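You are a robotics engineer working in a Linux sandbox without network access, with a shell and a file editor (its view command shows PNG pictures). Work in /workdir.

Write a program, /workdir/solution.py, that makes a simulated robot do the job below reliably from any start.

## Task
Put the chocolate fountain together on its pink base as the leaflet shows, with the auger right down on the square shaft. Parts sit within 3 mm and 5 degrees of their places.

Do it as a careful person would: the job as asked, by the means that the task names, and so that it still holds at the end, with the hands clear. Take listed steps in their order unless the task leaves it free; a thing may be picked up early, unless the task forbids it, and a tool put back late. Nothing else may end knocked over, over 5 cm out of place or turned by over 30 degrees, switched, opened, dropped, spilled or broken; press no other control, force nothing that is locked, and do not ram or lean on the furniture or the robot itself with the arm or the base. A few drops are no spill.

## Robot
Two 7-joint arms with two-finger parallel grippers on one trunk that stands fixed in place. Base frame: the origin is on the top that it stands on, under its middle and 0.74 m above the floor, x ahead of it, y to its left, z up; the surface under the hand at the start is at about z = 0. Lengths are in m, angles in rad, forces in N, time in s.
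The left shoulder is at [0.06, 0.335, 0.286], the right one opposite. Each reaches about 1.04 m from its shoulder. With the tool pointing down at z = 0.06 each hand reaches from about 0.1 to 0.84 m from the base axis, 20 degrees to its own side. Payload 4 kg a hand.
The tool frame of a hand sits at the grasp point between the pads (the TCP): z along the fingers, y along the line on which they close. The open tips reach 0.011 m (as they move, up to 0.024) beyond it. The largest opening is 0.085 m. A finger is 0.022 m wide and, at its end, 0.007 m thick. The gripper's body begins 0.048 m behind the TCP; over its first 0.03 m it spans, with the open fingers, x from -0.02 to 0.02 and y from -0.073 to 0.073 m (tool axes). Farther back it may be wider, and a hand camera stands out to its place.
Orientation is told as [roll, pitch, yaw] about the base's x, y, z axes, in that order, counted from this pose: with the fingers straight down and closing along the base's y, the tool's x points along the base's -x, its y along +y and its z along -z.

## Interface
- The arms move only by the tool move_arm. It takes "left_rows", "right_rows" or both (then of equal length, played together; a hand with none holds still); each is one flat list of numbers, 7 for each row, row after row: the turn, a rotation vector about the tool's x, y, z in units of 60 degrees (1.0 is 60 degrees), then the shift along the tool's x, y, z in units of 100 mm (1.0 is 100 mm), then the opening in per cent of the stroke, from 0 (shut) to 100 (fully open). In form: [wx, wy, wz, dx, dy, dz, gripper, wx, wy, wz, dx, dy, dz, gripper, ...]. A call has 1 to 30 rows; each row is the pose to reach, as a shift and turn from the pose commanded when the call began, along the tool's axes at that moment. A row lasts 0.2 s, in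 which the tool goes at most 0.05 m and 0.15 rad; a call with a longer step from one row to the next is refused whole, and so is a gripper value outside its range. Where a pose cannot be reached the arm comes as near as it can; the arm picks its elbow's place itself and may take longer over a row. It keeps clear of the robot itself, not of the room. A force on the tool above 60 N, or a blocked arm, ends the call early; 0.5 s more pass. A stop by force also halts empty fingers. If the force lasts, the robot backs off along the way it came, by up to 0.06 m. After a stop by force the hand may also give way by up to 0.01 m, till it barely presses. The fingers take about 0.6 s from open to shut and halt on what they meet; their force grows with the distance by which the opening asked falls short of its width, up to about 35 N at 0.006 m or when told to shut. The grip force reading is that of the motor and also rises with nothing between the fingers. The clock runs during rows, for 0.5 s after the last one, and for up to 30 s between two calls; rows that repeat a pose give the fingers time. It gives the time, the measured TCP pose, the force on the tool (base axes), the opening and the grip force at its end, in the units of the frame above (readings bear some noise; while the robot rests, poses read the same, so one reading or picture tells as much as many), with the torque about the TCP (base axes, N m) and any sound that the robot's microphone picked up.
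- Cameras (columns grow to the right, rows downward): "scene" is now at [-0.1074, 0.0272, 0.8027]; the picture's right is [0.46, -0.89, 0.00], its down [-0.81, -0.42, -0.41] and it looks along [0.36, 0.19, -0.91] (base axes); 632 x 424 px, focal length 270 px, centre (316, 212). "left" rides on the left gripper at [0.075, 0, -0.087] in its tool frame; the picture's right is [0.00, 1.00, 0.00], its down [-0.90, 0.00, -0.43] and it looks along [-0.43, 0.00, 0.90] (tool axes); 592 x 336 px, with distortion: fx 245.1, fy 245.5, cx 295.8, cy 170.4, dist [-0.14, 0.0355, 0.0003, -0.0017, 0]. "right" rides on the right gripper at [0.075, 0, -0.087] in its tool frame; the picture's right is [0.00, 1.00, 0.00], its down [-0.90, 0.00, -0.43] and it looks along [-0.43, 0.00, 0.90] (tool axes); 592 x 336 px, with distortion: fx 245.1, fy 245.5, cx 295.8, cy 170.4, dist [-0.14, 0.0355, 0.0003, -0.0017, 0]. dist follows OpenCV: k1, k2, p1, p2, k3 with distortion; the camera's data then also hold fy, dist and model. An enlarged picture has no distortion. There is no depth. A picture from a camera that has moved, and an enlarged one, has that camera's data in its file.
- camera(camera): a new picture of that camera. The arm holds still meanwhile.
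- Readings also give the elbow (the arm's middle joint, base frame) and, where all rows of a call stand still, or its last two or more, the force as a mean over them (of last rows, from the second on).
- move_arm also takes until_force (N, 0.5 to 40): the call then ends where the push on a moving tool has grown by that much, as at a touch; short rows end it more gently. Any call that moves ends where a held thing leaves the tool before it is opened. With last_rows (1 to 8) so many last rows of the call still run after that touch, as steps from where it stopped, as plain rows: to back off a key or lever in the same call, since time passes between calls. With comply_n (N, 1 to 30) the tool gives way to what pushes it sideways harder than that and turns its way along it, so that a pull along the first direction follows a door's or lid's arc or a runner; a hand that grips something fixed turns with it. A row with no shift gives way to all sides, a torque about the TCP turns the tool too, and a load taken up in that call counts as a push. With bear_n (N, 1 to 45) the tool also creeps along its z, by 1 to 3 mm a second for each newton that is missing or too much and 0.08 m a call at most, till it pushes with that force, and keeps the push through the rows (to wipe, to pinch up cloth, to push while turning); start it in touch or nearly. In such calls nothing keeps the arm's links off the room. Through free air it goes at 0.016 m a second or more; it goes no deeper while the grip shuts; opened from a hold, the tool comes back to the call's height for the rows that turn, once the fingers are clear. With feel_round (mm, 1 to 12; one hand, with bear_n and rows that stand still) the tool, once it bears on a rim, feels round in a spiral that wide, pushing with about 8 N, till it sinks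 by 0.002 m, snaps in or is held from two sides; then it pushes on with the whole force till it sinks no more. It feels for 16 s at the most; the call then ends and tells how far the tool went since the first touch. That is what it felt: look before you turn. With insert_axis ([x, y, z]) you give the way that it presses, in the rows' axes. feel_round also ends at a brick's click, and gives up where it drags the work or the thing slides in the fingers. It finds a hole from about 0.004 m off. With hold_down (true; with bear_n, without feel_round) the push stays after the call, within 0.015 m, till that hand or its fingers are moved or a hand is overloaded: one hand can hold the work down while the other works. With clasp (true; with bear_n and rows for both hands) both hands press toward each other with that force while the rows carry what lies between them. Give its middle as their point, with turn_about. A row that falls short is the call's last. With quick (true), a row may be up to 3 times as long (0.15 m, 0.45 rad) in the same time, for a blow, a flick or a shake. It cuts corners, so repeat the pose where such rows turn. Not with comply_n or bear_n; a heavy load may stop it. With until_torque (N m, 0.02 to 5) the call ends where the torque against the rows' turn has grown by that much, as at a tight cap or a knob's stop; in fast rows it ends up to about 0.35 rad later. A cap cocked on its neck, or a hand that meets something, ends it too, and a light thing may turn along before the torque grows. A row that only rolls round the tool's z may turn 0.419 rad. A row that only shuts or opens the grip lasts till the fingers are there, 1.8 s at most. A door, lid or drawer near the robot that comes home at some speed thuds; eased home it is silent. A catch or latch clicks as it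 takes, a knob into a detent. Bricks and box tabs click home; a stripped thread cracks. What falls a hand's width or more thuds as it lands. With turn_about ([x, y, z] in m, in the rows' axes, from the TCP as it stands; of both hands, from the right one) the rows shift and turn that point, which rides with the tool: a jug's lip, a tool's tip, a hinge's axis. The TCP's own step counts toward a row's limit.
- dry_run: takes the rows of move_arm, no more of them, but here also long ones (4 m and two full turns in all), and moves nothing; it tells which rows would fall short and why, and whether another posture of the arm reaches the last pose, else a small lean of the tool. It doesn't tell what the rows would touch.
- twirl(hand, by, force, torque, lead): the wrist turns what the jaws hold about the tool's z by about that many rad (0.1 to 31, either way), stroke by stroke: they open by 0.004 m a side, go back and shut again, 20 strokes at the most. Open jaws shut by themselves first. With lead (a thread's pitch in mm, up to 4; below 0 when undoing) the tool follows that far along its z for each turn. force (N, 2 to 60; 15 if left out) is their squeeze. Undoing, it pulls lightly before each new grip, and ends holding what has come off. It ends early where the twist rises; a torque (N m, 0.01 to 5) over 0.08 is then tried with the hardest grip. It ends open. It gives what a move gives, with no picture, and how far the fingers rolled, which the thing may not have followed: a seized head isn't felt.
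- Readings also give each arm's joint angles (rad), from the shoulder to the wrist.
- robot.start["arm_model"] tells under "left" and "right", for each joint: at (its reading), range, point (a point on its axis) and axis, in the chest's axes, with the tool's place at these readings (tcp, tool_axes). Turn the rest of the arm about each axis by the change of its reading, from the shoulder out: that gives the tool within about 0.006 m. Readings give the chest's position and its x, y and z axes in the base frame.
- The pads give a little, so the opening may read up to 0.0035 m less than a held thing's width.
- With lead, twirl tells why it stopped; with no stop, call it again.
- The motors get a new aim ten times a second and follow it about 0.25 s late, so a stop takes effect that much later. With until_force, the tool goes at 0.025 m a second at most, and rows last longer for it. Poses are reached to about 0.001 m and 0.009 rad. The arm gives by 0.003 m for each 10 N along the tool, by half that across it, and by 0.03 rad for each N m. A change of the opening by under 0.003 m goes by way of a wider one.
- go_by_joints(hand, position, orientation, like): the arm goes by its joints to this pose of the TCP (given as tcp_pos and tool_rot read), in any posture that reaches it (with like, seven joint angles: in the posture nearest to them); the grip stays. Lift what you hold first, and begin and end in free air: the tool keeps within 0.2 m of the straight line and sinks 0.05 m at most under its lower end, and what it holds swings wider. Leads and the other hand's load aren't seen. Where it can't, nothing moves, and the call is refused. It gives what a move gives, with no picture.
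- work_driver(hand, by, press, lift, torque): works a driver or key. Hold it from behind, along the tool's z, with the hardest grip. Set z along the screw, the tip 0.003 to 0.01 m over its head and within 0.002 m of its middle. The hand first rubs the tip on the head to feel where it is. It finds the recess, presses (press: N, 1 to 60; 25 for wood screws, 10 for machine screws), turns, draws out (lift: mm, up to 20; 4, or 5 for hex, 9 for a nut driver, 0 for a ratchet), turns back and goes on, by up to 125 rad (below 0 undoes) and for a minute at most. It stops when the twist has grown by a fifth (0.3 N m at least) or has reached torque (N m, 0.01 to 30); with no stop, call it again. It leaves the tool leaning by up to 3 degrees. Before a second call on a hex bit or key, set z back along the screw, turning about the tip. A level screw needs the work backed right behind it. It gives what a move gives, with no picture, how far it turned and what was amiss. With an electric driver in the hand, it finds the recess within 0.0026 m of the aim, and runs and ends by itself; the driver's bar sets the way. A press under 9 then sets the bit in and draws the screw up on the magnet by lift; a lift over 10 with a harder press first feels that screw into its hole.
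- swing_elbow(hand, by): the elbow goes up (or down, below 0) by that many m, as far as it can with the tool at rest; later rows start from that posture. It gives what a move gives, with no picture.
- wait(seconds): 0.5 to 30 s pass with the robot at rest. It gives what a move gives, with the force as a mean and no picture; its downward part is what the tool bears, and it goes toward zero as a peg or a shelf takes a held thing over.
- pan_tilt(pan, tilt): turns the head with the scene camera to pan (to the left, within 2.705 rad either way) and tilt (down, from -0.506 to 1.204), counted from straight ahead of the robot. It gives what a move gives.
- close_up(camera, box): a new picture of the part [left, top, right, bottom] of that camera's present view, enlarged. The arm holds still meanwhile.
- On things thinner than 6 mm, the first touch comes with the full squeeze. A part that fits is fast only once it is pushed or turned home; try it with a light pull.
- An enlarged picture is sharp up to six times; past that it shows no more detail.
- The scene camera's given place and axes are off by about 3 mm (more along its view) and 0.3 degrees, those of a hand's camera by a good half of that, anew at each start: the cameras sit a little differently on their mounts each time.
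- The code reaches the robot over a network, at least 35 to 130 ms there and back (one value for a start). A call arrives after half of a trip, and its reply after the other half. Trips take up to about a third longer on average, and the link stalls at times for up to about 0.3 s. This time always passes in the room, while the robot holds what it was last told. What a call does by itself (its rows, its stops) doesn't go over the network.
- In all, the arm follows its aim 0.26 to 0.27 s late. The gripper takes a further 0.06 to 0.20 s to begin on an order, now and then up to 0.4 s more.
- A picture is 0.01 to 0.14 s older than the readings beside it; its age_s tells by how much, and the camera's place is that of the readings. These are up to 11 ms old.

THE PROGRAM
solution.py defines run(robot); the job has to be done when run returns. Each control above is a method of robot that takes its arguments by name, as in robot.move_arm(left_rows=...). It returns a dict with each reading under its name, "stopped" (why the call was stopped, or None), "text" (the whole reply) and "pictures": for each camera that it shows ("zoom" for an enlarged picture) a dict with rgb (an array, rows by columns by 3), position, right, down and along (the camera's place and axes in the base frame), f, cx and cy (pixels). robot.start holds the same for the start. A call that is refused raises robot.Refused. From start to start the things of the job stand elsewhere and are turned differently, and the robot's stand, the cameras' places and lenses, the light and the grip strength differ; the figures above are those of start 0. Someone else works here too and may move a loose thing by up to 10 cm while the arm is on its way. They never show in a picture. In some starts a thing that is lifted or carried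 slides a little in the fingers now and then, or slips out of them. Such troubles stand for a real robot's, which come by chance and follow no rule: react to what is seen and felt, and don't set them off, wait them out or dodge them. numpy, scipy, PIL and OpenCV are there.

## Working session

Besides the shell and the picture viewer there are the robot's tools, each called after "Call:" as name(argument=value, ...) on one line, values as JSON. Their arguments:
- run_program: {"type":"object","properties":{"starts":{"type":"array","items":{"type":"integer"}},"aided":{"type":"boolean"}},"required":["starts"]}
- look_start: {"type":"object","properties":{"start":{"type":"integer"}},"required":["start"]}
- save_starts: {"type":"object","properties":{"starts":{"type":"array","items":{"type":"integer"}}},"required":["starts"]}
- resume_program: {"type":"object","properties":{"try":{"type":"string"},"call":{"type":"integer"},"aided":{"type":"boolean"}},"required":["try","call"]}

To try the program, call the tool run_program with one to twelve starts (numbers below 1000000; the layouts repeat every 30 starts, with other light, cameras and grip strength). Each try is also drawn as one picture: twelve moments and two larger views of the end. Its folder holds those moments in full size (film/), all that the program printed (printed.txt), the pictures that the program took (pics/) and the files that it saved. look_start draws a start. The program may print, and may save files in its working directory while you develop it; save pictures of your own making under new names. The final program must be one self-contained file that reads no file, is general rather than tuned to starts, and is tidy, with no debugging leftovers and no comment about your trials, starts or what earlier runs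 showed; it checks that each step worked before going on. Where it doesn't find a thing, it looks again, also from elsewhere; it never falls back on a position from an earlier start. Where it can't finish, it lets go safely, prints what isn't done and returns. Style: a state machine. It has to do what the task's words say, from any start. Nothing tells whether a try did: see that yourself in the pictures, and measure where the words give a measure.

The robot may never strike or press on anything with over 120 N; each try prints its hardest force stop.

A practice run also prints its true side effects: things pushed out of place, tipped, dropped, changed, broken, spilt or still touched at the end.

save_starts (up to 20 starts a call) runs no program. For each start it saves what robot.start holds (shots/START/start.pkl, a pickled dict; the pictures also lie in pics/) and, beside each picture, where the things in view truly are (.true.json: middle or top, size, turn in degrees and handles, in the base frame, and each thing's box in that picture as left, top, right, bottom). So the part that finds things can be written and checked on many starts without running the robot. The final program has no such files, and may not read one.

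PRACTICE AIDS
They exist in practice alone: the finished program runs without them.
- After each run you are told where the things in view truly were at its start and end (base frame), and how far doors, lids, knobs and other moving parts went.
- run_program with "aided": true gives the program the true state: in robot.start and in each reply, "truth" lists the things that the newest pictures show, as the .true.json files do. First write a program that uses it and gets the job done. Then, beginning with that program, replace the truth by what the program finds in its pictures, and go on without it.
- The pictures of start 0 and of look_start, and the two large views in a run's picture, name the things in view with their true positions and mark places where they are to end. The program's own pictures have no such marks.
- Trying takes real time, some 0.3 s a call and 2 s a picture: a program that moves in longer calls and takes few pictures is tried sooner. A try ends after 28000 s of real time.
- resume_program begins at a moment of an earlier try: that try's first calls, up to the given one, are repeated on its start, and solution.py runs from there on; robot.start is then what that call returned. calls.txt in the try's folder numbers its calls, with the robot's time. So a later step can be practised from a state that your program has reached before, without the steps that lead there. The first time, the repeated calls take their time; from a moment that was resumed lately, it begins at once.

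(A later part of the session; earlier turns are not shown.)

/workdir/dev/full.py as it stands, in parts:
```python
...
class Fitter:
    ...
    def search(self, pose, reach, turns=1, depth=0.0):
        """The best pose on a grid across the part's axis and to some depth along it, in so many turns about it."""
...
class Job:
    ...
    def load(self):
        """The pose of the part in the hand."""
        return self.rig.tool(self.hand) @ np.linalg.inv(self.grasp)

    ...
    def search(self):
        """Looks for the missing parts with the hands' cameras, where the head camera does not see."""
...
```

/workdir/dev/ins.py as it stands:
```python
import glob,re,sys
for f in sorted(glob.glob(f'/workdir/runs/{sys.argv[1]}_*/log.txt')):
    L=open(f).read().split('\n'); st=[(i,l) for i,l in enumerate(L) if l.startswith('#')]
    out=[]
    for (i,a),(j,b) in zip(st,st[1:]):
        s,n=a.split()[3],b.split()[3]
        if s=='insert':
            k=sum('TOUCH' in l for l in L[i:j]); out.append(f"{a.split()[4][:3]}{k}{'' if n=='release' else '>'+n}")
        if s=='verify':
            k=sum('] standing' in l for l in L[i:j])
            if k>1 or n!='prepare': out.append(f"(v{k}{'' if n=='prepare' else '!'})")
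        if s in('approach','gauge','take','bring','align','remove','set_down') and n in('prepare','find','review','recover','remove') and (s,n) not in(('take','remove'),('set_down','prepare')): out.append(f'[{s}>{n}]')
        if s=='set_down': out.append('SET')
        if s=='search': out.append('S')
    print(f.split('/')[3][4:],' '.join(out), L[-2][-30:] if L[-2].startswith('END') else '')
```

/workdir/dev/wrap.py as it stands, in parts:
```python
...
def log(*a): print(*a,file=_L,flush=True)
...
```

Call:
run_program(starts=[73,74,75,77,78,79,90,91,92,93,94,101], aided=true)

```text
start 73: the program ran to its end; ended at 858 s after 357 calls; force stops 0; side effects: none; picture: runs/032_start73/film.png
truly, at the start (base frame, m): fountain base middle [0.192, 0.038, 0.042], turned 112.0 degrees; fountain basin middle [0.259, 0.273, 0.018], turned -99.0 degrees; fountain auger middle [0.192, 0.482, 0.083], turned -94.0 degrees; fountain tower middle [0.406, 0.437, 0.078], turned -2.0 degrees; large fountain tier middle [0.258, -0.147, 0.018], turned -72.0 degrees; middle fountain tier middle [0.428, -0.323, 0.016], turned -31.0 degrees; small fountain tier middle [0.237, -0.422, 0.015], turned 97.0 degrees; fountain crown middle [0.391, 0.54, 0.014], turned -95.0 degrees; auger stabiliser middle [0.229, -0.275, 0.017], turned -35.0 degrees; leaflet middle [0.539, 0.155, 0.133], turned -81.0 degrees
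truly, at the end (base frame, m): fountain base middle [0.192, 0.038, 0.042], turned 112.0 degrees; fountain basin middle [0.192, 0.039, 0.074], turned -105.0 degrees; fountain auger middle [0.191, 0.039, 0.152], turned -68.0 degrees; fountain tower middle [0.191, 0.039, 0.138], turned -36.0 degrees; large fountain tier middle [0.19, 0.038, 0.118], turned -54.0 degrees; middle fountain tier middle [0.191, 0.038, 0.154], turned -107.0 degrees; small fountain tier middle [0.192, 0.039, 0.187], turned -37.0 degrees; fountain crown middle [0.19, 0.038, 0.219], turned 177.0 degrees; auger stabiliser middle [0.189, 0.04, 0.235], turned 9.0 degrees
The fountain is together.
done 8 real 0 inj 0

start 74: the program ran to its end; ended at 727 s after 314 calls; force stops 0; side effects: none; picture: runs/032_start74/film.png
truly, at the start (base frame, m): fountain base middle [0.153, 0.117, 0.042], turned 80.0 degrees; fountain basin middle [0.258, 0.34, 0.018], turned 92.0 degrees; fountain auger middle [0.333, 0.475, 0.083], turned -87.0 degrees; fountain tower middle [0.16, 0.498, 0.078], turned 134.0 degrees; large fountain tier middle [0.386, 0.022, 0.018], turned 2.0 degrees; middle fountain tier middle [0.19, -0.13, 0.016], turned 97.0 degrees; small fountain tier middle [0.24, -0.381, 0.015], turned -116.0 degrees; fountain crown middle [0.402, 0.186, 0.014], turned -102.0 degrees; auger stabiliser middle [0.29, -0.291, 0.017], turned 159.0 degrees; leaflet middle [0.58, 0.057, 0.133], turned -92.0 degrees
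truly, at the end (base frame, m): fountain base middle [0.153, 0.117, 0.042], turned 80.0 degrees; fountain basin middle [0.154, 0.117, 0.074], turned 131.0 degrees; fountain auger middle [0.154, 0.117, 0.152], turned -10.0 degrees; fountain tower middle [0.155, 0.117, 0.138], turned 136.0 degrees; large fountain tier middle [0.156, 0.117, 0.118], turned 52.0 degrees; middle fountain tier middle [0.155, 0.117, 0.154], turned 41.0 degrees; small fountain tier middle [0.156, 0.117, 0.187], turned 172.0 degrees; fountain crown middle [0.156, 0.116, 0.219], turned -152.0 degrees; auger stabiliser middle [0.156, 0.116, 0.235], turned -173.0 degrees
The fountain is together.
done 8 real 0 inj 0

start 75: the program ran to its end; ended at 813 s after 324 calls; force stops 0; side effects: none; picture: runs/032_start75/film.png
truly, at the start (base frame, m): fountain base middle [0.252, 0.213, 0.042], turned 102.0 degrees; fountain basin middle [0.267, 0.406, 0.018], turned -93.0 degrees; fountain auger middle [0.413, 0.646, 0.083], turned -76.0 degrees; large fountain tier middle [0.251, 0.047, 0.018], turned -85.0 degrees; middle fountain tier middle [0.166, -0.118, 0.016], turned 52.0 degrees; small fountain tier middle [0.29, -0.321, 0.015], turned -164.0 degrees; fountain crown middle [0.497, 0.468, 0.014], turned -58.0 degrees; auger stabiliser middle [0.352, -0.125, 0.017], turned -92.0 degrees; leaflet middle [0.481, 0.143, 0.133], turned -91.0 degrees
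truly, at the end (base frame, m): fountain base middle [0.252, 0.213, 0.042], turned 102.0 degrees; fountain basin middle [0.252, 0.213, 0.074], turned -19.0 degrees; fountain auger middle [0.252, 0.213, 0.152], turned -78.0 degrees; fountain tower middle [0.252, 0.214, 0.138], turned -174.0 degrees; large fountain tier middle [0.251, 0.214, 0.118], turned -90.0 degrees; middle fountain tier middle [0.251, 0.214, 0.154], turned 29.0 degrees; small fountain tier middle [0.251, 0.213, 0.187], turned -161.0 degrees; fountain crown middle [0.252, 0.214, 0.219], turned -79.0 degrees; auger stabiliser middle [0.254, 0.213, 0.235], turned -146.0 degrees
The fountain is together.
done 8 real 0 inj 0

start 77: the program ran to its end; ended at 911 s after 397 calls; force stops 0; side effects: none; picture: runs/032_start77/film.png
truly, at the start (base frame, m): fountain base middle [0.302, 0.013, 0.042], turned 85.0 degrees; fountain basin middle [0.22, 0.229, 0.018], turned -78.0 degrees; fountain auger middle [0.202, 0.412, 0.083], turned -116.0 degrees; fountain tower middle [0.391, 0.427, 0.078], turned -178.0 degrees; large fountain tier middle [0.121, -0.15, 0.018], turned 7.0 degrees; middle fountain tier middle [0.506, -0.336, 0.016], turned 179.0 degrees; small fountain tier middle [0.302, -0.151, 0.015], turned -93.0 degrees; fountain crown middle [0.375, 0.296, 0.014], turned -60.0 degrees; auger stabiliser middle [0.403, -0.133, 0.017], turned -43.0 degrees; leaflet middle [0.561, 0.022, 0.133], turned -92.0 degrees
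truly, at the end (base frame, m): fountain base middle [0.302, 0.013, 0.042], turned 85.0 degrees; fountain basin middle [0.302, 0.013, 0.074], turned -85.0 degrees; fountain auger middle [0.302, 0.013, 0.152], turned -95.0 degrees; fountain tower middle [0.301, 0.013, 0.138], turned 167.0 degrees; large fountain tier middle [0.302, 0.014, 0.118], turned 50.0 degrees; middle fountain tier middle [0.301, 0.014, 0.154], turned -62.0 degrees; small fountain tier middle [0.301, 0.014, 0.187], turned -62.0 degrees; fountain crown middle [0.302, 0.013, 0.219], turned -62.0 degrees; auger stabiliser middle [0.302, 0.013, 0.235], turned 17.0 degrees
The fountain is together.
done 8 real 3 inj 0

start 78: the program ran to its end; ended at 814 s after 327 calls; force stops 0; side effects: none; picture: runs/032_start78/film.png
truly, at the start (base frame, m): fountain base middle [0.155, -0.04, 0.042], turned -154.0 degrees; fountain basin middle [0.282, 0.213, 0.018], turned 89.0 degrees; fountain auger middle [0.161, 0.348, 0.083], turned -66.0 degrees; fountain tower middle [0.508, 0.205, 0.078], turned 72.0 degrees; large fountain tier middle [0.209, -0.217, 0.018], turned -99.0 degrees; middle fountain tier middle [0.206, -0.382, 0.016], turned -98.0 degrees; small fountain tier middle [0.315, -0.586, 0.015], turned 76.0 degrees; fountain crown middle [0.305, 0.38, 0.014], turned -109.0 degrees; auger stabiliser middle [0.323, -0.216, 0.017], turned -90.0 degrees; leaflet middle [0.528, -0.143, 0.133], turned -84.0 degrees
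truly, at the end (base frame, m): fountain base middle [0.155, -0.04, 0.042], turned -154.0 degrees; fountain basin middle [0.155, -0.04, 0.074], turned 122.0 degrees; fountain auger middle [0.155, -0.04, 0.152], turned -64.0 degrees; fountain tower middle [0.155, -0.039, 0.138], turned 38.0 degrees; large fountain tier middle [0.155, -0.039, 0.118], turned -68.0 degrees; middle fountain tier middle [0.154, -0.039, 0.154], turned -130.0 degrees; small fountain tier middle [0.155, -0.04, 0.187], turned 167.0 degrees; fountain crown middle [0.155, -0.038, 0.219], turned -76.0 degrees; auger stabiliser middle [0.156, -0.039, 0.235], turned -85.0 degrees
The fountain is together.
done 8 real 1 inj 0

start 79: the program ran to its end; ended at 1089 s after 435 calls; force stops 0; side effects: none; picture: runs/032_start79/film.png
truly, at the start (base frame, m): fountain base middle [0.3, 0.01, 0.042], turned -96.0 degrees; fountain basin middle [0.3, 0.193, 0.018], turned -95.0 degrees; fountain auger middle [0.263, 0.467, 0.083], turned -88.0 degrees; large fountain tier middle [0.215, -0.147, 0.018], turned -93.0 degrees; middle fountain tier middle [0.38, -0.212, 0.016], turned 99.0 degrees; small fountain tier middle [0.22, -0.279, 0.015], turned -48.0 degrees; fountain crown middle [0.158, 0.247, 0.014], turned -2.0 degrees; auger stabiliser middle [0.416, -0.322, 0.017], turned 113.0 degrees; leaflet middle [0.559, 0.075, 0.133], turned -89.0 degrees
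truly, at the end (base frame, m): fountain base middle [0.3, 0.01, 0.042], turned -96.0 degrees; fountain basin middle [0.3, 0.01, 0.074], turned -101.0 degrees; fountain auger middle [0.3, 0.01, 0.152], turned -6.0 degrees; fountain tower middle [0.301, 0.011, 0.138], turned -107.0 degrees; large fountain tier middle [0.301, 0.011, 0.118], turned -94.0 degrees; middle fountain tier middle [0.3, 0.011, 0.154], turned 108.0 degrees; small fountain tier middle [0.302, 0.011, 0.187], turned -25.0 degrees; fountain crown middle [0.302, 0.011, 0.219], turned -60.0 degrees; auger stabiliser middle [0.301, 0.009, 0.235], turned 112.0 degrees
The fountain is together.
done 8 real 3 inj 0

start 90: the program ran to its end; ended at 1027 s after 448 calls; force stops 0; side effects: none; picture: runs/032_start90/film.png
truly, at the start (base frame, m): fountain base middle [0.147, 0.201, 0.042], turned -1.0 degrees; fountain basin middle [0.224, 0.433, 0.018], turned 81.0 degrees; fountain auger middle [0.376, 0.555, 0.083], turned -59.0 degrees; fountain tower middle [0.306, 0.249, 0.078], turned -26.0 degrees; large fountain tier middle [0.26, 0.042, 0.018], turned -97.0 degrees; middle fountain tier middle [0.295, -0.145, 0.016], turned -124.0 degrees; small fountain tier middle [0.114, -0.229, 0.015], turned -2.0 degrees; fountain crown middle [0.175, 0.661, 0.014], turned -137.0 degrees; auger stabiliser middle [0.351, 0.171, 0.017], turned 17.0 degrees; leaflet middle [0.599, 0.272, 0.133], turned -89.0 degrees
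truly, at the end (base frame, m): fountain base middle [0.147, 0.201, 0.042], turned -1.0 degrees; fountain basin middle [0.147, 0.2, 0.074], turned -4.0 degrees; fountain auger middle [0.148, 0.2, 0.152], turned -91.0 degrees; fountain tower middle [0.147, 0.2, 0.138], turned -46.0 degrees; large fountain tier middle [0.147, 0.201, 0.118], turned -95.0 degrees; middle fountain tier middle [0.148, 0.201, 0.154], turned -141.0 degrees; small fountain tier middle [0.147, 0.2, 0.187], turned -86.0 degrees; fountain crown middle [0.147, 0.2, 0.219], turned 104.0 degrees; auger stabiliser middle [0.148, 0.202, 0.235], turned -11.0 degrees
The fountain is together.
done 8 real 2 inj 0

start 91: the program ran to its end; ended at 2705 s after 970 calls; force stops 0; side effects: none; picture: runs/032_start91/film.png
truly, at the start (base frame, m): fountain base middle [0.303, 0.123, 0.042], turned -82.0 degrees; fountain basin middle [0.265, 0.33, 0.018], turned -92.0 degrees; fountain auger middle [0.343, 0.543, 0.083], turned -92.0 degrees; fountain tower middle [0.406, 0.506, 0.078], turned -5.0 degrees; large fountain tier middle [0.131, 0.053, 0.018], turned -12.0 degrees; middle fountain tier middle [0.093, -0.158, 0.016], turned 64.0 degrees; small fountain tier middle [0.314, -0.388, 0.015], turned 143.0 degrees; fountain crown middle [0.47, 0.363, 0.014], turned -2.0 degrees; auger stabiliser middle [0.249, -0.225, 0.017], turned 1.0 degrees; leaflet middle [0.578, 0.083, 0.133], turned -102.0 degrees
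truly, at the end (base frame, m): fountain base middle [0.303, 0.121, 0.042], turned -83.0 degrees; fountain basin middle [0.304, 0.121, 0.074], turned -108.0 degrees; fountain auger middle [0.303, 0.121, 0.152], turned -83.0 degrees; fountain tower middle [0.331, -0.063, 0.078], turned -72.0 degrees; large fountain tier middle [0.131, 0.053, 0.018], turned -12.0 degrees; middle fountain tier middle [0.093, -0.158, 0.016], turned 64.0 degrees; small fountain tier middle [0.314, -0.388, 0.015], turned 143.0 degrees; fountain crown middle [0.47, 0.363, 0.014], turned -2.0 degrees; auger stabiliser middle [0.249, -0.225, 0.017], turned 1.0 degrees
Stopped: not found: auger. Not put on: auger, tower, large tier, middle tier, small tier, crown, stabiliser.
done 1 real 1 inj 0

start 92: the program ran to its end; ended at 778 s after 308 calls; force stops 0; side effects: none; picture: runs/032_start92/film.png
truly, at the start (base frame, m): fountain base middle [0.243, 0.269, 0.042], turned -59.0 degrees; fountain basin middle [0.236, 0.507, 0.018], turned -179.0 degrees; fountain auger middle [0.148, 0.625, 0.083], turned -71.0 degrees; fountain tower middle [0.444, 0.518, 0.078], turned -142.0 degrees; large fountain tier middle [0.205, 0.077, 0.018], turned -90.0 degrees; middle fountain tier middle [0.359, -0.001, 0.016], turned 89.0 degrees; small fountain tier middle [0.171, -0.297, 0.015], turned 103.0 degrees; fountain crown middle [0.273, 0.687, 0.014], turned -61.0 degrees; auger stabiliser middle [0.413, -0.232, 0.017], turned 115.0 degrees; leaflet middle [0.585, 0.209, 0.133], turned -85.0 degrees
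truly, at the end (base frame, m): fountain base middle [0.243, 0.269, 0.042], turned -59.0 degrees; fountain basin middle [0.244, 0.269, 0.074], turned -132.0 degrees; fountain auger middle [0.244, 0.269, 0.152], turned 121.0 degrees; fountain tower middle [0.244, 0.269, 0.138], turned -156.0 degrees; large fountain tier middle [0.243, 0.269, 0.118], turned -52.0 degrees; middle fountain tier middle [0.245, 0.269, 0.154], turned 95.0 degrees; small fountain tier middle [0.243, 0.27, 0.187], turned 116.0 degrees; fountain crown middle [0.245, 0.269, 0.219], turned -92.0 degrees; auger stabiliser middle [0.245, 0.27, 0.235], turned 73.0 degrees
The fountain is together.
done 8 real 0 inj 0

start 93: the program ran to its end; ended at 1459 s after 624 calls; force stops 0; side effects: none; picture: runs/032_start93/film.png
truly, at the start (base frame, m): fountain base middle [0.15, 0.152, 0.042], turned 176.0 degrees; fountain basin middle [0.346, 0.211, 0.018], turned 11.0 degrees; fountain tower middle [0.379, 0.379, 0.078], turned -119.0 degrees; large fountain tier middle [0.359, 0.023, 0.018], turned -171.0 degrees; middle fountain tier middle [0.485, -0.19, 0.016], turned 3.0 degrees; small fountain tier middle [0.222, -0.376, 0.015], turned -39.0 degrees; fountain crown middle [0.369, 0.538, 0.014], turned -6.0 degrees; auger stabiliser middle [0.353, -0.103, 0.017], turned 174.0 degrees; leaflet middle [0.574, 0.119, 0.133], turned -86.0 degrees
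truly, at the end (base frame, m): fountain base middle [0.15, 0.152, 0.042], turned 176.0 degrees; fountain basin middle [0.15, 0.153, 0.074], turned 6.0 degrees; fountain auger middle [0.149, 0.153, 0.152], turned -4.0 degrees; fountain tower middle [0.148, 0.153, 0.138], turned -144.0 degrees; large fountain tier middle [0.148, 0.153, 0.118], turned -152.0 degrees; middle fountain tier middle [0.148, 0.152, 0.154], turned 29.0 degrees; small fountain tier middle [0.149, 0.152, 0.187], turned -80.0 degrees; fountain crown middle [0.148, 0.153, 0.219], turned -172.0 degrees; auger stabiliser middle [0.149, 0.154, 0.235], turned -180.0 degrees
The fountain is together.
done 8 real 3 inj 0

start 94: the program ran to its end; ended at 1267 s after 561 calls; force stops 0; side effects: none; picture: runs/032_start94/film.png
truly, at the start (base frame, m): fountain base middle [0.224, 0.008, 0.042], turned 36.0 degrees; fountain basin middle [0.285, 0.2, 0.018], turned -90.0 degrees; fountain auger middle [0.275, 0.43, 0.083], turned -55.0 degrees; fountain tower middle [0.256, 0.505, 0.078], turned -21.0 degrees; large fountain tier middle [0.249, -0.174, 0.018], turned -78.0 degrees; middle fountain tier middle [0.383, -0.259, 0.016], turned -92.0 degrees; small fountain tier middle [0.205, -0.46, 0.015], turned 84.0 degrees; fountain crown middle [0.283, 0.354, 0.014], turned 80.0 degrees; auger stabiliser middle [0.228, -0.357, 0.017], turned 97.0 degrees; leaflet middle [0.543, 0.118, 0.133], turned -106.0 degrees; leaflet middle [0.921, 0.0, 0.133], turned 90.0 degrees
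truly, at the end (base frame, m): fountain base middle [0.224, 0.008, 0.042], turned 36.0 degrees; fountain basin middle [0.223, 0.008, 0.074], turned -100.0 degrees; fountain auger middle [0.224, 0.008, 0.152], turned 37.0 degrees; fountain tower middle [0.223, 0.007, 0.138], turned 42.0 degrees; large fountain tier middle [0.223, 0.007, 0.118], turned -66.0 degrees; middle fountain tier middle [0.222, 0.006, 0.154], turned -15.0 degrees; small fountain tier middle [0.223, 0.006, 0.187], turned 130.0 degrees; fountain crown middle [0.223, 0.007, 0.219], turned 97.0 degrees; auger stabiliser middle [0.222, 0.008, 0.235], turned 46.0 degrees
The fountain is together.
done 8 real 3 inj 0

start 101: the program ran to its end; ended at 813 s after 354 calls; force stops 0; side effects: none; picture: runs/032_start101/film.png
truly, at the start (base frame, m): fountain base middle [0.438, -0.059, 0.042], turned 168.0 degrees; fountain basin middle [0.499, -0.308, 0.018], turned -118.0 degrees; fountain auger middle [0.325, -0.364, 0.083], turned 107.0 degrees; fountain tower middle [0.347, -0.55, 0.078], turned 56.0 degrees; large fountain tier middle [0.424, 0.135, 0.018], turned 107.0 degrees; middle fountain tier middle [0.298, 0.367, 0.016], turned 122.0 degrees; small fountain tier middle [0.453, 0.32, 0.015], turned 38.0 degrees; fountain crown middle [0.265, -0.434, 0.014], turned -51.0 degrees; leaflet middle [0.194, -0.028, 0.133], turned 93.0 degrees
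truly, at the end (base frame, m): fountain base middle [0.438, -0.059, 0.042], turned 168.0 degrees; fountain basin middle [0.438, -0.059, 0.074], turned -96.0 degrees; fountain auger middle [0.438, -0.06, 0.152], turned 79.0 degrees; fountain tower middle [0.438, -0.06, 0.138], turned 43.0 degrees; large fountain tier middle [0.438, -0.06, 0.118], turned 86.0 degrees; middle fountain tier middle [0.439, -0.06, 0.154], turned 13.0 degrees; small fountain tier middle [0.438, -0.06, 0.187], turned 5.0 degrees; fountain crown middle [0.437, -0.061, 0.219], turned 15.0 degrees; auger stabiliser middle [0.437, -0.061, 0.235], turned 20.0 degrees
The fountain is together.
done 8 real 0 inj 0
```

```bash
cd /workdir; python dev/ins.py 032; cat > dev/off.py <<'E'
import glob,re,sys,numpy as np
for f in sorted(sum([glob.glob(f'/workdir/runs/{a}*/log.txt') for a in sys.argv[1:]],[])):
    L=open(f).read().split('\n'); cal={}; out=[]; state=''; bt=None; load=None
    for l in L:
        if l.startswith('#'): state=l.split()[3]; 
        m=re.search(r'cal (\w+) \d \[.*?\] \[(.*?)\]',l)
        if m: cal[m[1]]=np.array(m[2].split(),float)[:2]
        m=re.search(r'#\d+ move_arm (\w+) .* o[\d.]+ \[(.*?)\]',l)
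        if m and state=='insert': load=(m[1],np.array(m[2].split(),float)[:2])
        m=re.search(r'\] standing (left|right) (\w+)( tier)? m([\d.]+).*?\[(.*?)\].*T\[(.*?)\]',l)
        if m:
            t=np.array(m[6].split(','),float)[:2]; p=np.array(m[5].split(),float)[:2]
            if m[2]=='base': bt=t
            elif state in('verify','gauge') and m[1] in cal:
                d=p-cal[m[1]]; e=t-bt
                if state=='verify' and load: q=load[1]-cal[load[0]]; out.append(f"\n  put {m[2][:5]:5} {q[0]:4.1f} {q[1]:4.1f} |"); load=None
                out.append(f"{state[0]}:{m[1][0]}:{m[2][:3]} {d[0]:4.1f} {d[1]:4.1f} T{e[0]:2.0f} {e[1]:2.0f};")
    print(f.split('/')[3],{h:(c-bt).round(1).tolist() for h,c in cal.items()},' '.join(out))
E
python dev/off.py 032_start73 032_start74 032_start93 032_start94 032_start92 032_start101
```

```text
start101 S bas1 aug2>ease tow1 lar1 (v2) mid1 sma1 cro1 sta1 31 pics cpu 175.67326142200002
start73 S bas1 aug1>ease tow1 lar1 (v4) [approach>find] mid7 (v2) sma1 cro1 sta1 lls 121 pics cpu 173.500439795
start74 S bas1 aug2>ease tow1 [approach>find] lar1 mid1 sma1 cro1 sta1 lls 119 pics cpu 165.714928372
start75 S bas1 aug2>ease SET tow1 lar1 mid1 sma2 cro1 sta1 lls 111 pics cpu 181.933516054
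start77 bas1 aug2>ease [bring>recover] [bring>recover] tow1 lar1 (v2) [bring>recover] mid1 sma1 (v2) cro1 sta1 61 pics cpu 232.37214223299998
start78 bas1 aug1>ease tow1 lar1 mid4 sma1 (v2) cro1 [bring>recover] sta1 lls 124 pics cpu 184.145869186
start79 S [bring>recover] bas1 aug2>ease [bring>recover] S tow1 (v2) lar1 [bring>recover] mid1 sma3 cro1 sta1 lls 156 pics cpu 280.668497561
start90 S bas1 aug2>ease tow1 [bring>recover] lar1 [bring>recover] mid10 sma1 cro1 sta1 lls 154 pics cpu 242.082171395
start91 bas1 [bring>recover] SET aug2>ease tow18>remove [set_down>review] SET S S S S S S 45 pics cpu 1558.1360159479998
start92 S bas1 aug2>ease tow1 lar1 (v2) mid2 sma1 cro1 sta1 lls 103 pics cpu 163.577362579
start93 S [approach>find] bas1 aug2>ease tow18>remove [remove>recover] SET aug2>ease [bring>recover] [set_down>review] SET tow1 lar1 mid1 [bring>recover] sma1 cro1 sta1 lls 220 pics cpu 402.289570257
start94 bas1 aug2>ease tow1 lar1 (v2) mid18>remove [remove>recover] (v4!) SET mid1 (v2) [bring>recover] [bring>recover] sma1 (v2) cro1 sta1 01 pics cpu 323.25451445000004
032_start101 {'left': [0.0, 0.7], 'right': [-0.0, 0.3]} 
  put basin  0.1 -0.0 | v:r:bas -0.3  0.3 T-1  0; g:r:bas -0.3  0.3 T-1  0; 
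  put auger -0.3  0.2 | v:r:aug  0.0 -0.6 T 0  0; g:r:bas -0.9  0.1 T-1  0; 
  put tower  0.3  0.1 | v:r:tow  0.5 -0.6 T 0 -1; g:l:tow  0.8 -0.9 T 0 -1; 
  put large  0.0 -1.3 | v:l:lar  0.5  0.6 T 0 -1; v:l:lar -1.2 -1.3 T 0 -1; g:l:tow  0.9 -0.3 T 0 -1; 
  put middl  0.9 -0.7 | v:l:mid  0.5 -0.9 T 1 -1; g:l:tow  0.6 -0.7 T 0 -1; 
  put small  1.0 -0.7 | v:l:sma  1.5  1.1 T 0 -1; g:l:tow  0.3 -1.0 T 0 -1; 
  put crown -0.4 -1.8 | v:l:cro -0.4 -1.6 T-1 -2; g:r:cro -0.7 -1.5 T-1 -2; 
  put stabi -0.2 -0.7 | v:r:sta -0.4 -1.2 T-1 -2;
032_start73 {'left': [-0.5, -0.3], 'right': [-0.6, 0.0]} 
  put basin  0.2  0.3 | v:r:bas  0.0  0.9 T 0  1; g:r:bas  0.0  0.9 T 0  1; 
  put auger -0.4  0.9 | v:r:aug -0.0 -0.7 T 0  0; g:l:bas  0.2  0.8 T 0  1; 
  put tower -0.6 -0.3 | v:l:tow -0.8  0.0 T-1  0; g:r:tow -1.4  0.1 T-1  0; 
  put large -1.8 -0.1 | v:r:lar -0.3  1.9 T-2  0; v:r:lar -2.8 -1.0 T-2  0; g:l:tow -1.8 -0.1 T-1  1; g:l:tow -1.3  0.4 T-1  1; 
  put middl -1.8 -1.2 | v:l:mid -0.1 -0.5 T-1  0; v:l:mid  0.9 -1.0 T-1  0; g:l:tow -0.7  0.5 T-1  1; 
  put small -0.8 -0.3 | v:l:sma  3.0  1.3 T 0  0; g:l:tow -1.5 -0.1 T-1  1; 
  put crown -1.7  0.4 | v:l:cro -1.8  0.2 T-2  0; g:l:cro -1.8  0.2 T-2  0; 
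  put stabi -3.2  0.9 | v:l:sta -2.6  1.2 T-3  2;
032_start74 {'left': [1.0, -1.1], 'right': [0.7, -0.9]} 
  put basin  0.1 -0.6 | v:r:bas  0.6 -0.6 T 1  0; g:r:bas  0.6 -0.5 T 1  0; 
  put auger  0.2 -0.2 | v:r:aug  1.6 -0.6 T 1  0; g:r:bas  1.4 -0.9 T 1  0; 
  put tower  1.3 -1.0 | v:r:tow  2.4 -0.5 T 3  0; g:r:tow  2.5 -0.5 T 3  0; g:r:tow  2.0  0.1 T 3  0; 
  put large  2.2  0.7 | v:r:lar  4.2 -0.3 T 3  0; g:r:tow  2.3  0.1 T 2  0; 
  put middl  2.1 -0.1 | v:r:mid  2.1 -0.8 T 2  0; g:l:tow  2.0  0.1 T 2  0; 
  put small  2.0 -0.1 | v:l:sma  2.4 -0.4 T 3  0; g:l:tow  2.6 -0.5 T 2  0; 
  put crown  2.8 -0.8 | v:l:cro  2.7 -0.5 T 3 -1; g:l:cro  2.6 -0.5 T 3 -1; 
  put stabi  2.5 -0.5 | v:l:sta  2.6 -0.7 T 3 -1;
032_start92 {'left': [1.1, -0.7], 'right': [0.6, -0.7]} 
  put basin  0.5 -0.4 | v:r:bas  0.6 -0.4 T 1  0; g:l:bas  0.7  0.2 T 1  0; 
  put auger  1.2  0.8 | v:l:aug  0.0  0.0 T 0  0; g:l:bas  0.8 -0.1 T 1  0; 
  put tower  1.4 -0.4 | v:l:tow  1.5 -0.3 T 2  0; g:l:tow  1.5 -0.3 T 2  0; 
  put large  0.6 -0.0 | v:l:lar  2.4  2.1 T 0  0; v:l:lar  0.1 -2.4 T 0  0; g:r:tow  1.2  0.5 T 1  0; 
  put middl  1.4 -0.5 | v:r:mid  1.5 -1.5 T 2  0; g:l:tow  0.8  0.4 T 1  0; 
  put small  0.7  0.7 | v:l:sma  1.5  2.3 T 0  1; g:l:tow  0.9  0.2 T 1  0; 
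  put crown  1.1 -0.3 | v:l:cro  1.8  0.3 T 2  0; g:l:cro  1.7  0.4 T 2  0; 
  put stabi  1.8  1.2 | v:l:sta  2.7  1.0 T 2  1;
032_start93 {'left': [-1.1, 1.6], 'right': [-0.8, 1.2]} 
  put basin  0.7 -0.3 | v:r:bas  0.5  0.1 T 0  1; g:l:bas  0.6  0.0 T 0  1; 
  put auger  1.2 -0.1 | v:l:aug -0.3 -0.5 T-1  0; g:l:bas  0.0  0.2 T 0  1; g:r:bas  0.9 -0.1 T 0  0; 
  put auger  1.4 -0.5 | v:r:aug -0.5  0.3 T 0  1; g:r:bas -0.0  0.1 T 0  0; g:r:bas  0.6 -0.6 T 0  0; 
  put tower  0.6  0.1 | v:r:tow -1.1 -0.2 T-1  0; g:r:tow -1.1 -0.3 T-1  0; 
  put large -1.0 -0.3 | v:r:lar -0.6 -0.6 T-2  1; g:r:tow -0.9 -0.4 T-2  1; 
  put middl -0.7 -0.8 | v:r:mid -0.1 -1.7 T-2  0; g:l:tow -1.3 -0.0 T-2  1; g:l:tow -1.6  0.1 T-2  1; 
  put small -1.3 -0.8 | v:l:sma -2.2  0.8 T-1  0; g:l:tow -1.2 -0.0 T-2  1; 
  put crown -1.2  0.0 | v:l:cro -1.3  0.9 T-2  1; g:l:cro -1.2  1.0 T-2  1; 
  put stabi -1.1  1.2 | v:l:sta -0.9  1.8 T-1  2;
032_start94 {'left': [1.0, 0.2], 'right': [0.5, -0.0]} 
  put basin -0.5 -0.1 | v:r:bas -0.8 -0.4 T-1  0; g:r:bas -0.8 -0.5 T-1  0; 
  put auger -2.4 -1.0 | v:r:aug  0.8 -0.3 T 0  0; g:r:bas -0.7 -0.6 T-1  0; 
  put tower -0.3 -0.2 | v:r:tow -2.1 -0.2 T-2  0; g:r:tow -2.0 -0.2 T-2  0; 
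  put large -1.8 -0.8 | v:r:lar -0.5 -3.1 T-2 -1; v:r:lar -1.3 -1.9 T-2 -1; g:r:tow -1.9 -0.6 T-2  0; g:r:tow -1.6 -0.8 T-1 -1; 
  put middl -0.9 -1.8 | v:r:mid -0.1 -2.8 T-2 -2; v:r:mid -1.7 -3.0 T-2 -2; g:l:tow -1.2 -1.0 T-1 -1; g:l:tow -1.2 -0.8 T-1 -1; g:l:tow -1.6 -1.1 T-1 -1; 
  put small -0.7 -1.1 | v:l:sma -0.7 -3.3 T-1 -2; v:l:sma -4.3 -1.5 T-1 -2; g:r:tow -1.3 -1.0 T-1 -1; 
  put crown -1.3 -1.1 | v:r:cro -1.7 -0.8 T-1 -1; g:l:cro -1.2 -0.8 T-1 -1; 
  put stabi -0.9 -0.1 | v:l:sta -1.5  0.0 T-2  0;
```

```bash
cd /workdir; n=$(grep -n "REAL DROP" runs/032_start91/log.txt | head -1 | cut -d: -f1); sed -n "$((n-3)),$((n+95))p" runs/032_start91/log.txt | grep -v "move_arm" | cut -c1-200
```

```text
   [47] standing scene basin m0.75 c0.98 dz-1.4 [305.2  122.15  56.38] y74 l0.0 T[304, 123, 74] z56 y-107 l0
#106 t251 cpu98 bring auger left
   #107 !! REAL DROP auger bring [333.84 447.72  98.78] y-108 l0.4
#107 t256 cpu100 recover auger left
#109 t260 cpu100 review auger left
   [48] standing scene basin m0.75 c0.98 dz-1.4 [305.22 122.2   56.38] y74 l0.0 T[304, 123, 74] z56 y-107 l0
#114 t265 cpu102 find auger left
   [49] standing scene auger NONE m0.16 c0.64 dz0.0 [ 21.49 330.05  -0.02] y52 l0.0 T[284, 446, 13] z-5 y-18 l90
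   [50] standing scene auger NONE m0.20 c0.94 dz0.0 [  71.8  -129.2    -0.01] y46 l0.0 T[284, 446, 13] z-5 y-18 l90
   [51] standing scene auger NONE m0.08 c0.84 dz0.0 [531.09 278.14   0.01] y12 l0.0 T[284, 446, 13] z-5 y-18 l90
   [52] standing scene auger NONE m0.12 c1.00 dz0.0 [-72.6  390.53   0.01] y-134 l0.0 T[284, 446, 13] z-5 y-18 l90
   [53] standing scene auger NONE m0.12 c0.95 dz0.0 [  14.79 -310.04    0.  ] y138 l0.0 T[284, 446, 13] z-5 y-18 l90
   [54] standing scene auger NONE m0.20 c0.95 dz0.0 [88.19 77.2  -0.01] y-36 l0.0 T[284, 446, 13] z-5 y-18 l90
   [55] standing scene auger NONE m0.08 c0.86 dz0.0 [529.58 278.01   0.  ] y13 l0.0 T[284, 446, 13] z-5 y-18 l90
   [56] standing scene auger NONE m0.17 c0.51 dz0.0 [163.71 402.44   0.02] y45 l0.0 T[284, 446, 13] z-5 y-18 l90
   [57] standing scene auger NONE m0.19 c0.85 dz0.0 [99.23 46.58  0.02] y175 l0.0 T[284, 446, 13] z-5 y-18 l90
   scan scene left: ['auger'] ['auger 0.49 [277.27 429.25  13.  ]', 'auger 0.74 [285.64 446.21  13.  ]']
   [58, 59, 60] rummage auger lead 0.74 [285.64 446.21  13.  ] m0.43 c1.00 mid [284.51 445.08  14.69] l90 T[284, 446, 13] z-5 y-18 l90
   [61, 62, 63] rummage auger lead 0.74 [285.64 446.21  13.  ] m0.41 c1.00 mid [284.93 445.01  13.04] l90 T[284, 446, 13] z-5 y-18 l90
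   [64, 65, 66] rummage auger lead 0.74 [285.64 446.21  13.  ] m0.42 c1.00 mid [284.96 444.56  13.27] l91 T[284, 446, 13] z-5 y-18 l90
   [67] refit left auger m0.53 c1.00 dz0.0 [310.73 524.42  17.97] y55 l91.3 T[284, 446, 13] z-5 y-18 l90
#138 t343 cpu194 prepare auger left
   plan auger ASIDE at75 slack24 right cost 1.27 tilt 66
#139 t343 cpu210 approach auger right
   [68] refit right auger m0.54 c1.00 dz0.0 [308.49 524.03  14.4 ] y46 l90.5 T[284, 446, 13] z-5 y-18 l90
   [69] refit right auger m0.62 c1.00 dz0.0 [308.71 523.73  15.31] y55 l90.8 T[284, 446, 13] z-5 y-18 l90
#151 t381 cpu210 take auger right
#152 t383 cpu210 remove auger right
   [70] held right auger m0.68 c0.91 dz-0.0 [288.63 528.31 115.42] y55 l90.8 T[264, 450, 114] z96 y-18 l90
   nominal [289.62 -80.39  49.73] y-74 l0.2 mid [289.82 -80.12 132.73] T[290, -80, 132] z48 y-92 l1 o25.9
#157 t397 cpu213 set_down auger right
   [71] held right auger m0.59 c0.91 dz-0.5 [290.31 -80.44  49.46] y-70 l0.2 T[290, -80, 132] z49 y-92 l1
   [72] standing right auger m0.55 c1.00 dz0.0 [291.57 -81.23   0.02] y-85 l0.0 T[291, -80, 83] z0 y-97 l0
#163 t406 cpu215 prepare auger right
   plan auger  at103 slack30 left cost 3.35 tilt 0
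#164 t406 cpu220 gauge auger left
   [73] standing left basin m0.69 c0.95 dz0.5 [304.59 121.97  56.42] y74 l0.0 T[304, 123, 74] z56 y-107 l0
#170 t423 cpu221 approach auger left
   [74] standing left auger m0.58 c1.00 dz0.4 [291.6  -80.45   0.03] y-58 l0.0 T[291, -80, 83] z0 y-97 l0
   [75] standing left auger m0.58 c1.00 dz1.1 [291.81 -80.55   0.05] y-64 l0.0 T[291, -80, 83] z0 y-97 l0
#178 t436 cpu223 take auger left
   [76] standing scene basin m0.74 c0.98 dz-1.4 [305.19 122.15  56.39] y73 l0.0 T[304, 123, 74] z56 y-107 l0
#180 t439 cpu225 bring auger left
   nominal [304.71 121.93  99.35] y-70 l0.3 mid [304.7  122.41 182.35] T[303, 124, 182] z99 y-103 l0 o26.3
#181 t448 cpu227 align auger left
   [77] held left auger m0.44 c0.99 dz0.3 [304.28 122.48  99.35] y-106 l0.3 T[303, 124, 182] z99 y-103 l0
   [78] standing scene basin m0.74 c0.89 dz-1.2 [305.24 122.16  56.39] y74 l0.0 T[304, 123, 74] z56 y-107 l0
#183 t448 cpu229 insert auger left
#189 t462 cpu229 ease auger left
#192 t470 cpu229 release auger left
#194 t474 cpu229 verify auger left
   [79] standing left auger m0.65 c1.00 dz0.7 [304.45 121.65  69.41] y-80 l0.0 T[303, 123, 152] z69 y-82 l0
#195 t474 cpu230 prepare auger left
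   plan tower  at131 slack30 left cost 3.62 tilt 0
#196 t474 cpu232 gauge tower left
   [80] standing left basin m0.78 c0.84 dz0.7 [304.59 122.21  56.44] y73 l0.0 T[304, 123, 74] z56 y-107 l0
#197 t474 cpu234 approach tower left
   [81] standing left tower m0.56 c1.00 dz-1.8 [407.38 505.29   0.03] y147 l0.0 T[406, 506, 78] z0 y-5 l0
   [82] standing left tower m0.54 c1.00 dz-0.4 [407.44 505.59   0.02] y157 l0.0 T[406, 506, 78] z0 y-5 l0
#205 t493 cpu236 take tower left
   [83] standing scene basin m0.78 c0.87 dz-1.4 [305.21 122.18  56.4 ] y74 l0.0 T[304, 123, 74] z56 y-107 l0
#207 t496 cpu237 bring tower left
   nominal [305.6  122.4  249.73] y131 l0.3 mid [305.37 122.65 327.23] T[314, 150, 311] z229 y-26 l17 o35.7
#209 t507 cpu238 align tower left
   [84] held left tower SLIDESEARCH m0.21 c0.94 dz0.0 [308.53 123.14 246.94] y131 l0.3 T[314, 150, 311] z229 y-26 l17
   [85] standing scene basin m0.79 c0.87 dz-1.3 [305.22 122.17  56.4 ] y74 l0.0 T[304, 123, 74] z56 y-107 l0
#211 t507 cpu239 insert tower left
   !! MOVED auger [0.303, 0.123, 0.152] -> [0.302, 0.12, 0.152] 2
   !! MOVED auger [0.302, 0.12, 0.152] -> [0.3, 0.116, 0.152] 6
   !! MOVED auger [0.3, 0.116, 0.152] -> [0.298, 0.113, 0.152] 8
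```

```bash
cd /workdir; n=$(grep -n "#205 t493" runs/032_start91/log.txt | cut -d: -f1); sed -n "$((n)),$((n+12))p" runs/032_start91/log.txt | cut -c1-200; awk '/insert tower/{f=1} f' runs/032_start91/log.txt | grep -v "move_arm\|NONE" | head -48 | cut -c1-190; echo; grep -B7 -A3 "insert tower" runs/032_start93/log.txt | head -12 | cut -c1-200;  grep -B8 -A1 "insert middle" runs/032_start94/log.txt runs/032_start90/log.txt runs/032_start73/log.txt -h | grep "held\|nominal" | cut -c1-200
```

```text
#205 t493 cpu236 take tower left
   [83] standing scene basin m0.78 c0.87 dz-1.4 [305.21 122.18  56.4 ] y74 l0.0 T[304, 123, 74] z56 y-107 l0
   #207 move_arm left t496 F[0.1 0.1 0.1] M[ 0.03 -0.01  0.  ] o35.9 [407.97 505.64   0.22] y157 l0.1 
#207 t496 cpu237 bring tower left
   nominal [305.6  122.4  249.73] y131 l0.3 mid [305.37 122.65 327.23] T[314, 150, 311] z229 y-26 l17 o35.7
#209 t507 cpu238 align tower left
   [84] held left tower SLIDESEARCH m0.21 c0.94 dz0.0 [308.53 123.14 246.94] y131 l0.3 T[314, 150, 311] z229 y-26 l17
   [85] standing scene basin m0.79 c0.87 dz-1.3 [305.22 122.17  56.4 ] y74 l0.0 T[304, 123, 74] z56 y-107 l0
#211 t507 cpu239 insert tower left
   #212 move_arm left t510 F[-0.2  0.2 -2.4] M[-0.06  0.01  0.01] o35.7 [304.07 122.26 248.73] y131 l0.2 
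   #213 move_arm left t512 F[-0.4  0.3 -1.7] M[-0.01  0.03  0.01] o35.7 [304.51 121.82 242.53] y131 l0.3 
   #214 move_arm left t518 F[ 0.3 -0.2 -1. ] M[-0.02  0.01  0.03] o35.7 [304.61 122.62 210.73] y131 l0.3 
   #215 move_arm left t523 F[ 0.   0.4 -1.4] M[-0.05  0.01 -0.01] o35.7 [304.77 122.36 178.63] y131 l0.2 
#211 t507 cpu239 insert tower left
   !! MOVED auger [0.303, 0.123, 0.152] -> [0.302, 0.12, 0.152] 2
   !! MOVED auger [0.302, 0.12, 0.152] -> [0.3, 0.116, 0.152] 6
   !! MOVED auger [0.3, 0.116, 0.152] -> [0.298, 0.113, 0.152] 8
#274 t604 cpu240 remove tower left
   [86] held left tower SLIDESEARCH m0.24 c0.95 dz0.0 [310.86 121.16 262.24] y131 l0.3 T[316, 149, 326] z244 y-25 l17
   nominal [289.18 -80.04  49.43] y80 l0.2 mid [289.47 -80.19 126.93] T[313, -71, 110] z28 y-75 l14 o35.2
#279 t618 cpu242 set_down tower left
   [87] held left tower SLIDESEARCH m0.24 c0.93 dz0.0 [289.4  -82.48  52.55] y80 l0.2 T[313, -71, 110] z28 y-75 l14
#284 t624 cpu243 review tower left
   [89] standing scene basin m0.77 c0.87 dz-1.3 [305.09 122.34  56.41] y74 l0.0 T[304, 123, 74] z56 y-107 l0
#290 t632 cpu245 find auger left
   [91] standing scene tower m0.51 c1.00 dz-0.2 [332.89 -62.89  -0.01] y150 l0.0 T[331, -63, 78] z0 y-72 l0
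   [92] standing scene tower m0.36 c1.00 dz2.8 [313.62 -61.31   0.07] y-88 l0.0 T[331, -63, 78] z0 y-72 l0
   scan scene left: ['auger', 'tower'] ['tower 1.51 [332.89 -62.89  77.49]', 'tower 1.36 [313.62 -61.31  77.57]', 'auger 0.35 [160.97 392.72  83.  ]', 'tower 0.35 [-47.59 678.3   24.7 ]', 'a
   [103] standing right tower m0.55 c1.00 dz-0.5 [331.85 -62.96  -0.02] y-170 l0.0 T[331, -63, 78] z0 y-72 l0
   !! MOVED auger [0.296, 0.113, 0.152] -> [0.296, 0.11, 0.153] 10
   [104, 105, 106] rummage auger lead 0.39 [303.9  122.09  78.2 ] m0.24 c0.99 mid [320.69  89.16 153.32] l41 T[297, 112, 152] z68 y-83 l8
   [107, 108, 109] rummage auger lead 0.39 [303.9  122.09  78.2 ] m0.28 c0.94 mid [284.86  52.29 152.32] l144 T[297, 112, 152] z68 y-83 l8
   [110, 111, 112] rummage auger lead 0.39 [303.9  122.09  78.2 ] m0.27 c0.99 mid [341.    72.12 122.51] l140 T[297, 112, 152] z68 y-83 l8
   [114, 115, 116] rummage auger lead 0.39 [320.37 -47.96  83.  ] m0.15 c0.57 mid [323.39 -74.95  89.66] l174 T[297, 112, 152] z68 y-83 l8
   [117, 118, 119] rummage auger lead 0.39 [320.37 -47.96  83.  ] m0.15 c0.56 mid [320.2  -67.7   88.83] l6 T[297, 112, 152] z68 y-83 l8
   [120, 121, 122] rummage auger lead 0.39 [320.37 -47.96  83.  ] m0.22 c0.55 mid [323.08 -74.68  93.59] l6 T[297, 112, 152] z68 y-83 l8
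   [123, 124, 125] rummage auger lead 0.35 [160.97 392.72  83.  ] m0.14 c0.96 mid [132.09 373.31  80.33] l41 T[297, 112, 152] z68 y-83 l8
   [126, 127, 128] rummage auger lead 0.35 [160.97 392.72  83.  ] m0.12 c0.93 mid [131.39 366.41  78.12] l42 T[297, 112, 152] z68 y-83 l8
   [129, 130, 131] rummage auger lead 0.35 [160.97 392.72  83.  ] m0.14 c0.94 mid [130.81 365.6   76.32] l40 T[297, 112, 152] z68 y-83 l8
#343 t814 cpu437 search auger left
   scan left left: ['auger'] []
   scan right left: ['auger'] []
   scan left left: ['auger'] ['auger 0.37 [268.73 -68.47  13.  ]']
   scan right left: ['auger'] []
   scan left left: ['auger'] ['auger 0.33 [ 66.46 456.15  83.  ]']
   scan right left: ['auger'] []
   scan left left: ['auger'] []
   scan right left: ['auger'] []
   scan right left: ['auger'] []
   scan left left: ['auger'] ['auger 0.38 [-66.4  204.91  13.  ]']
   scan right left: ['auger'] ['auger 0.38 [  74.53 -196.92   83.  ]']
   scan left left: ['auger'] []
   scan left left: ['auger'] ['auger 0.50 [62.93  0.67 83.  ]']
   [151, 152, 153] rummage auger lead 0.50 [62.93  0.67 83.  ] m0.21 c1.00 mid [63.61  7.08 73.58] l18 T[297, 112, 152] z68 y-83 l8
   [154, 155, 156] rummage auger lead 0.50 [62.93  0.67 83.  ] m0.19 c1.00 mid [63.88  2.61 75.06] l161 T[297, 112, 152] z68 y-83 l8
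   [157, 158, 159] rummage auger lead 0.50 [62.93  0.67 83.  ] m0.20 c1.00 mid [62.96 11.13 79.68] l19 T[297, 112, 152] z68 y-83 l8
   scan right left: ['auger'] []
#443 t1095 cpu568 find auger left
   scan scene left: ['auger'] ['auger 0.34 [160.83 391.93  83.  ]']
   [174, 175, 176] rummage auger lead 0.39 [303.9  122.09  78.2 ] m0.26 c0.94 mid [274.88 126.41 170.03] l44 T[297, 112, 152] z68 y-83 l8
   [177, 178, 179] rummage auger lead 0.39 [303.9  122.09  78.2 ] m0.26 c0.95 mid [271.57 129.92 165.26] l45 T[297, 112, 152] z68 y-83 l8

   #170 move_arm left t398 F[-0.3  0.1  0.1] M[ 0.01 -0.02 -0.01] o34.7 [377.74 379.38   0.04] y-21 l0.1 
#170 t398 cpu127 bring tower left
   !! MOVED auger [0.149, 0.152, 0.152] -> [0.138, 0.156, 0.152] 9
   nominal [149.71 153.86 249.45] y-91 l0.2 mid [149.84 153.68 326.95] T[150, 153, 311] z233 y171 l0 o34.7
#172 t409 cpu128 align tower left
   [57] held left tower SLIDESEARCH m0.34 c0.97 dz0.0 [148.5  155.64 246.53] y-91 l0.2 T[150, 152, 311] z233 y171 l0
   [58] standing scene basin m0.83 c0.82 dz-3.3 [149.4  153.91  56.36] y97 l0.0 T[150, 153, 74] z56 y6 l0
#174 t409 cpu131 insert tower left
   #175 move_arm left t413 F[ 1.2 -0.6 -2.1] M[ 0.05 -0.01 -0.03] o34.7 [148.86 153.2  250.04] y-91 l0.0 
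   #176 move_arm left t414 F[ 0.3  0.1 -1.1] M[-0.01 -0.05  0.01] o34.7 [148.96 154.5  249.14] y-91 l0.0 
   #177 move_arm left t415 F[-0.4 -0.4 -0.7] M[ 0.01 -0.08  0.03] o34.7 [147.96 153.5  250.04] y-91 l0.0 
--
   nominal [223.56   6.97 248.36] y-57 l0.5 mid [223.69   6.97 264.36] T[222, 8, 264] z248 y-63 l0 o46.7
   [98] held right middle tier SLIDESEARCH m0.65 c0.99 dz1.0 [223.32   7.52 248.38] y-57 l0.5 T[222, 8, 264] z248 y-63 l0
   nominal [222.52   7.19 249.7 ] y24 l0.1 mid [222.49   7.19 265.7 ] T[221, 8, 265] z249 y-15 l0 o47.9
   [133] held right middle tier SLIDESEARCH m0.80 c0.99 dz0.6 [222.24   8.02 249.71] y24 l0.1 T[221, 8, 265] z249 y-15 l0
   nominal [147.61 200.4  249.63] y80 l0.2 mid [147.57 200.44 265.63] T[147, 201, 262] z244 y-141 l1 o46.2
   [96] held right middle tier SLIDESEARCH m0.63 c0.98 dz-1.3 [148.32 200.56 249.6 ] y80 l0.2 T[147, 201, 262] z244 y-141 l1
   nominal [188.85  37.11 250.9 ] y145 l0.2 mid [188.8  37.1 266.9] T[188, 37, 268] z251 y-106 l0 o48.2
   [68] held left middle tier SLIDESEARCH m0.67 c0.99 dz2.5 [187.77  35.34 250.95] y145 l0.2 T[189, 37, 268] z251 y-106 l0
```

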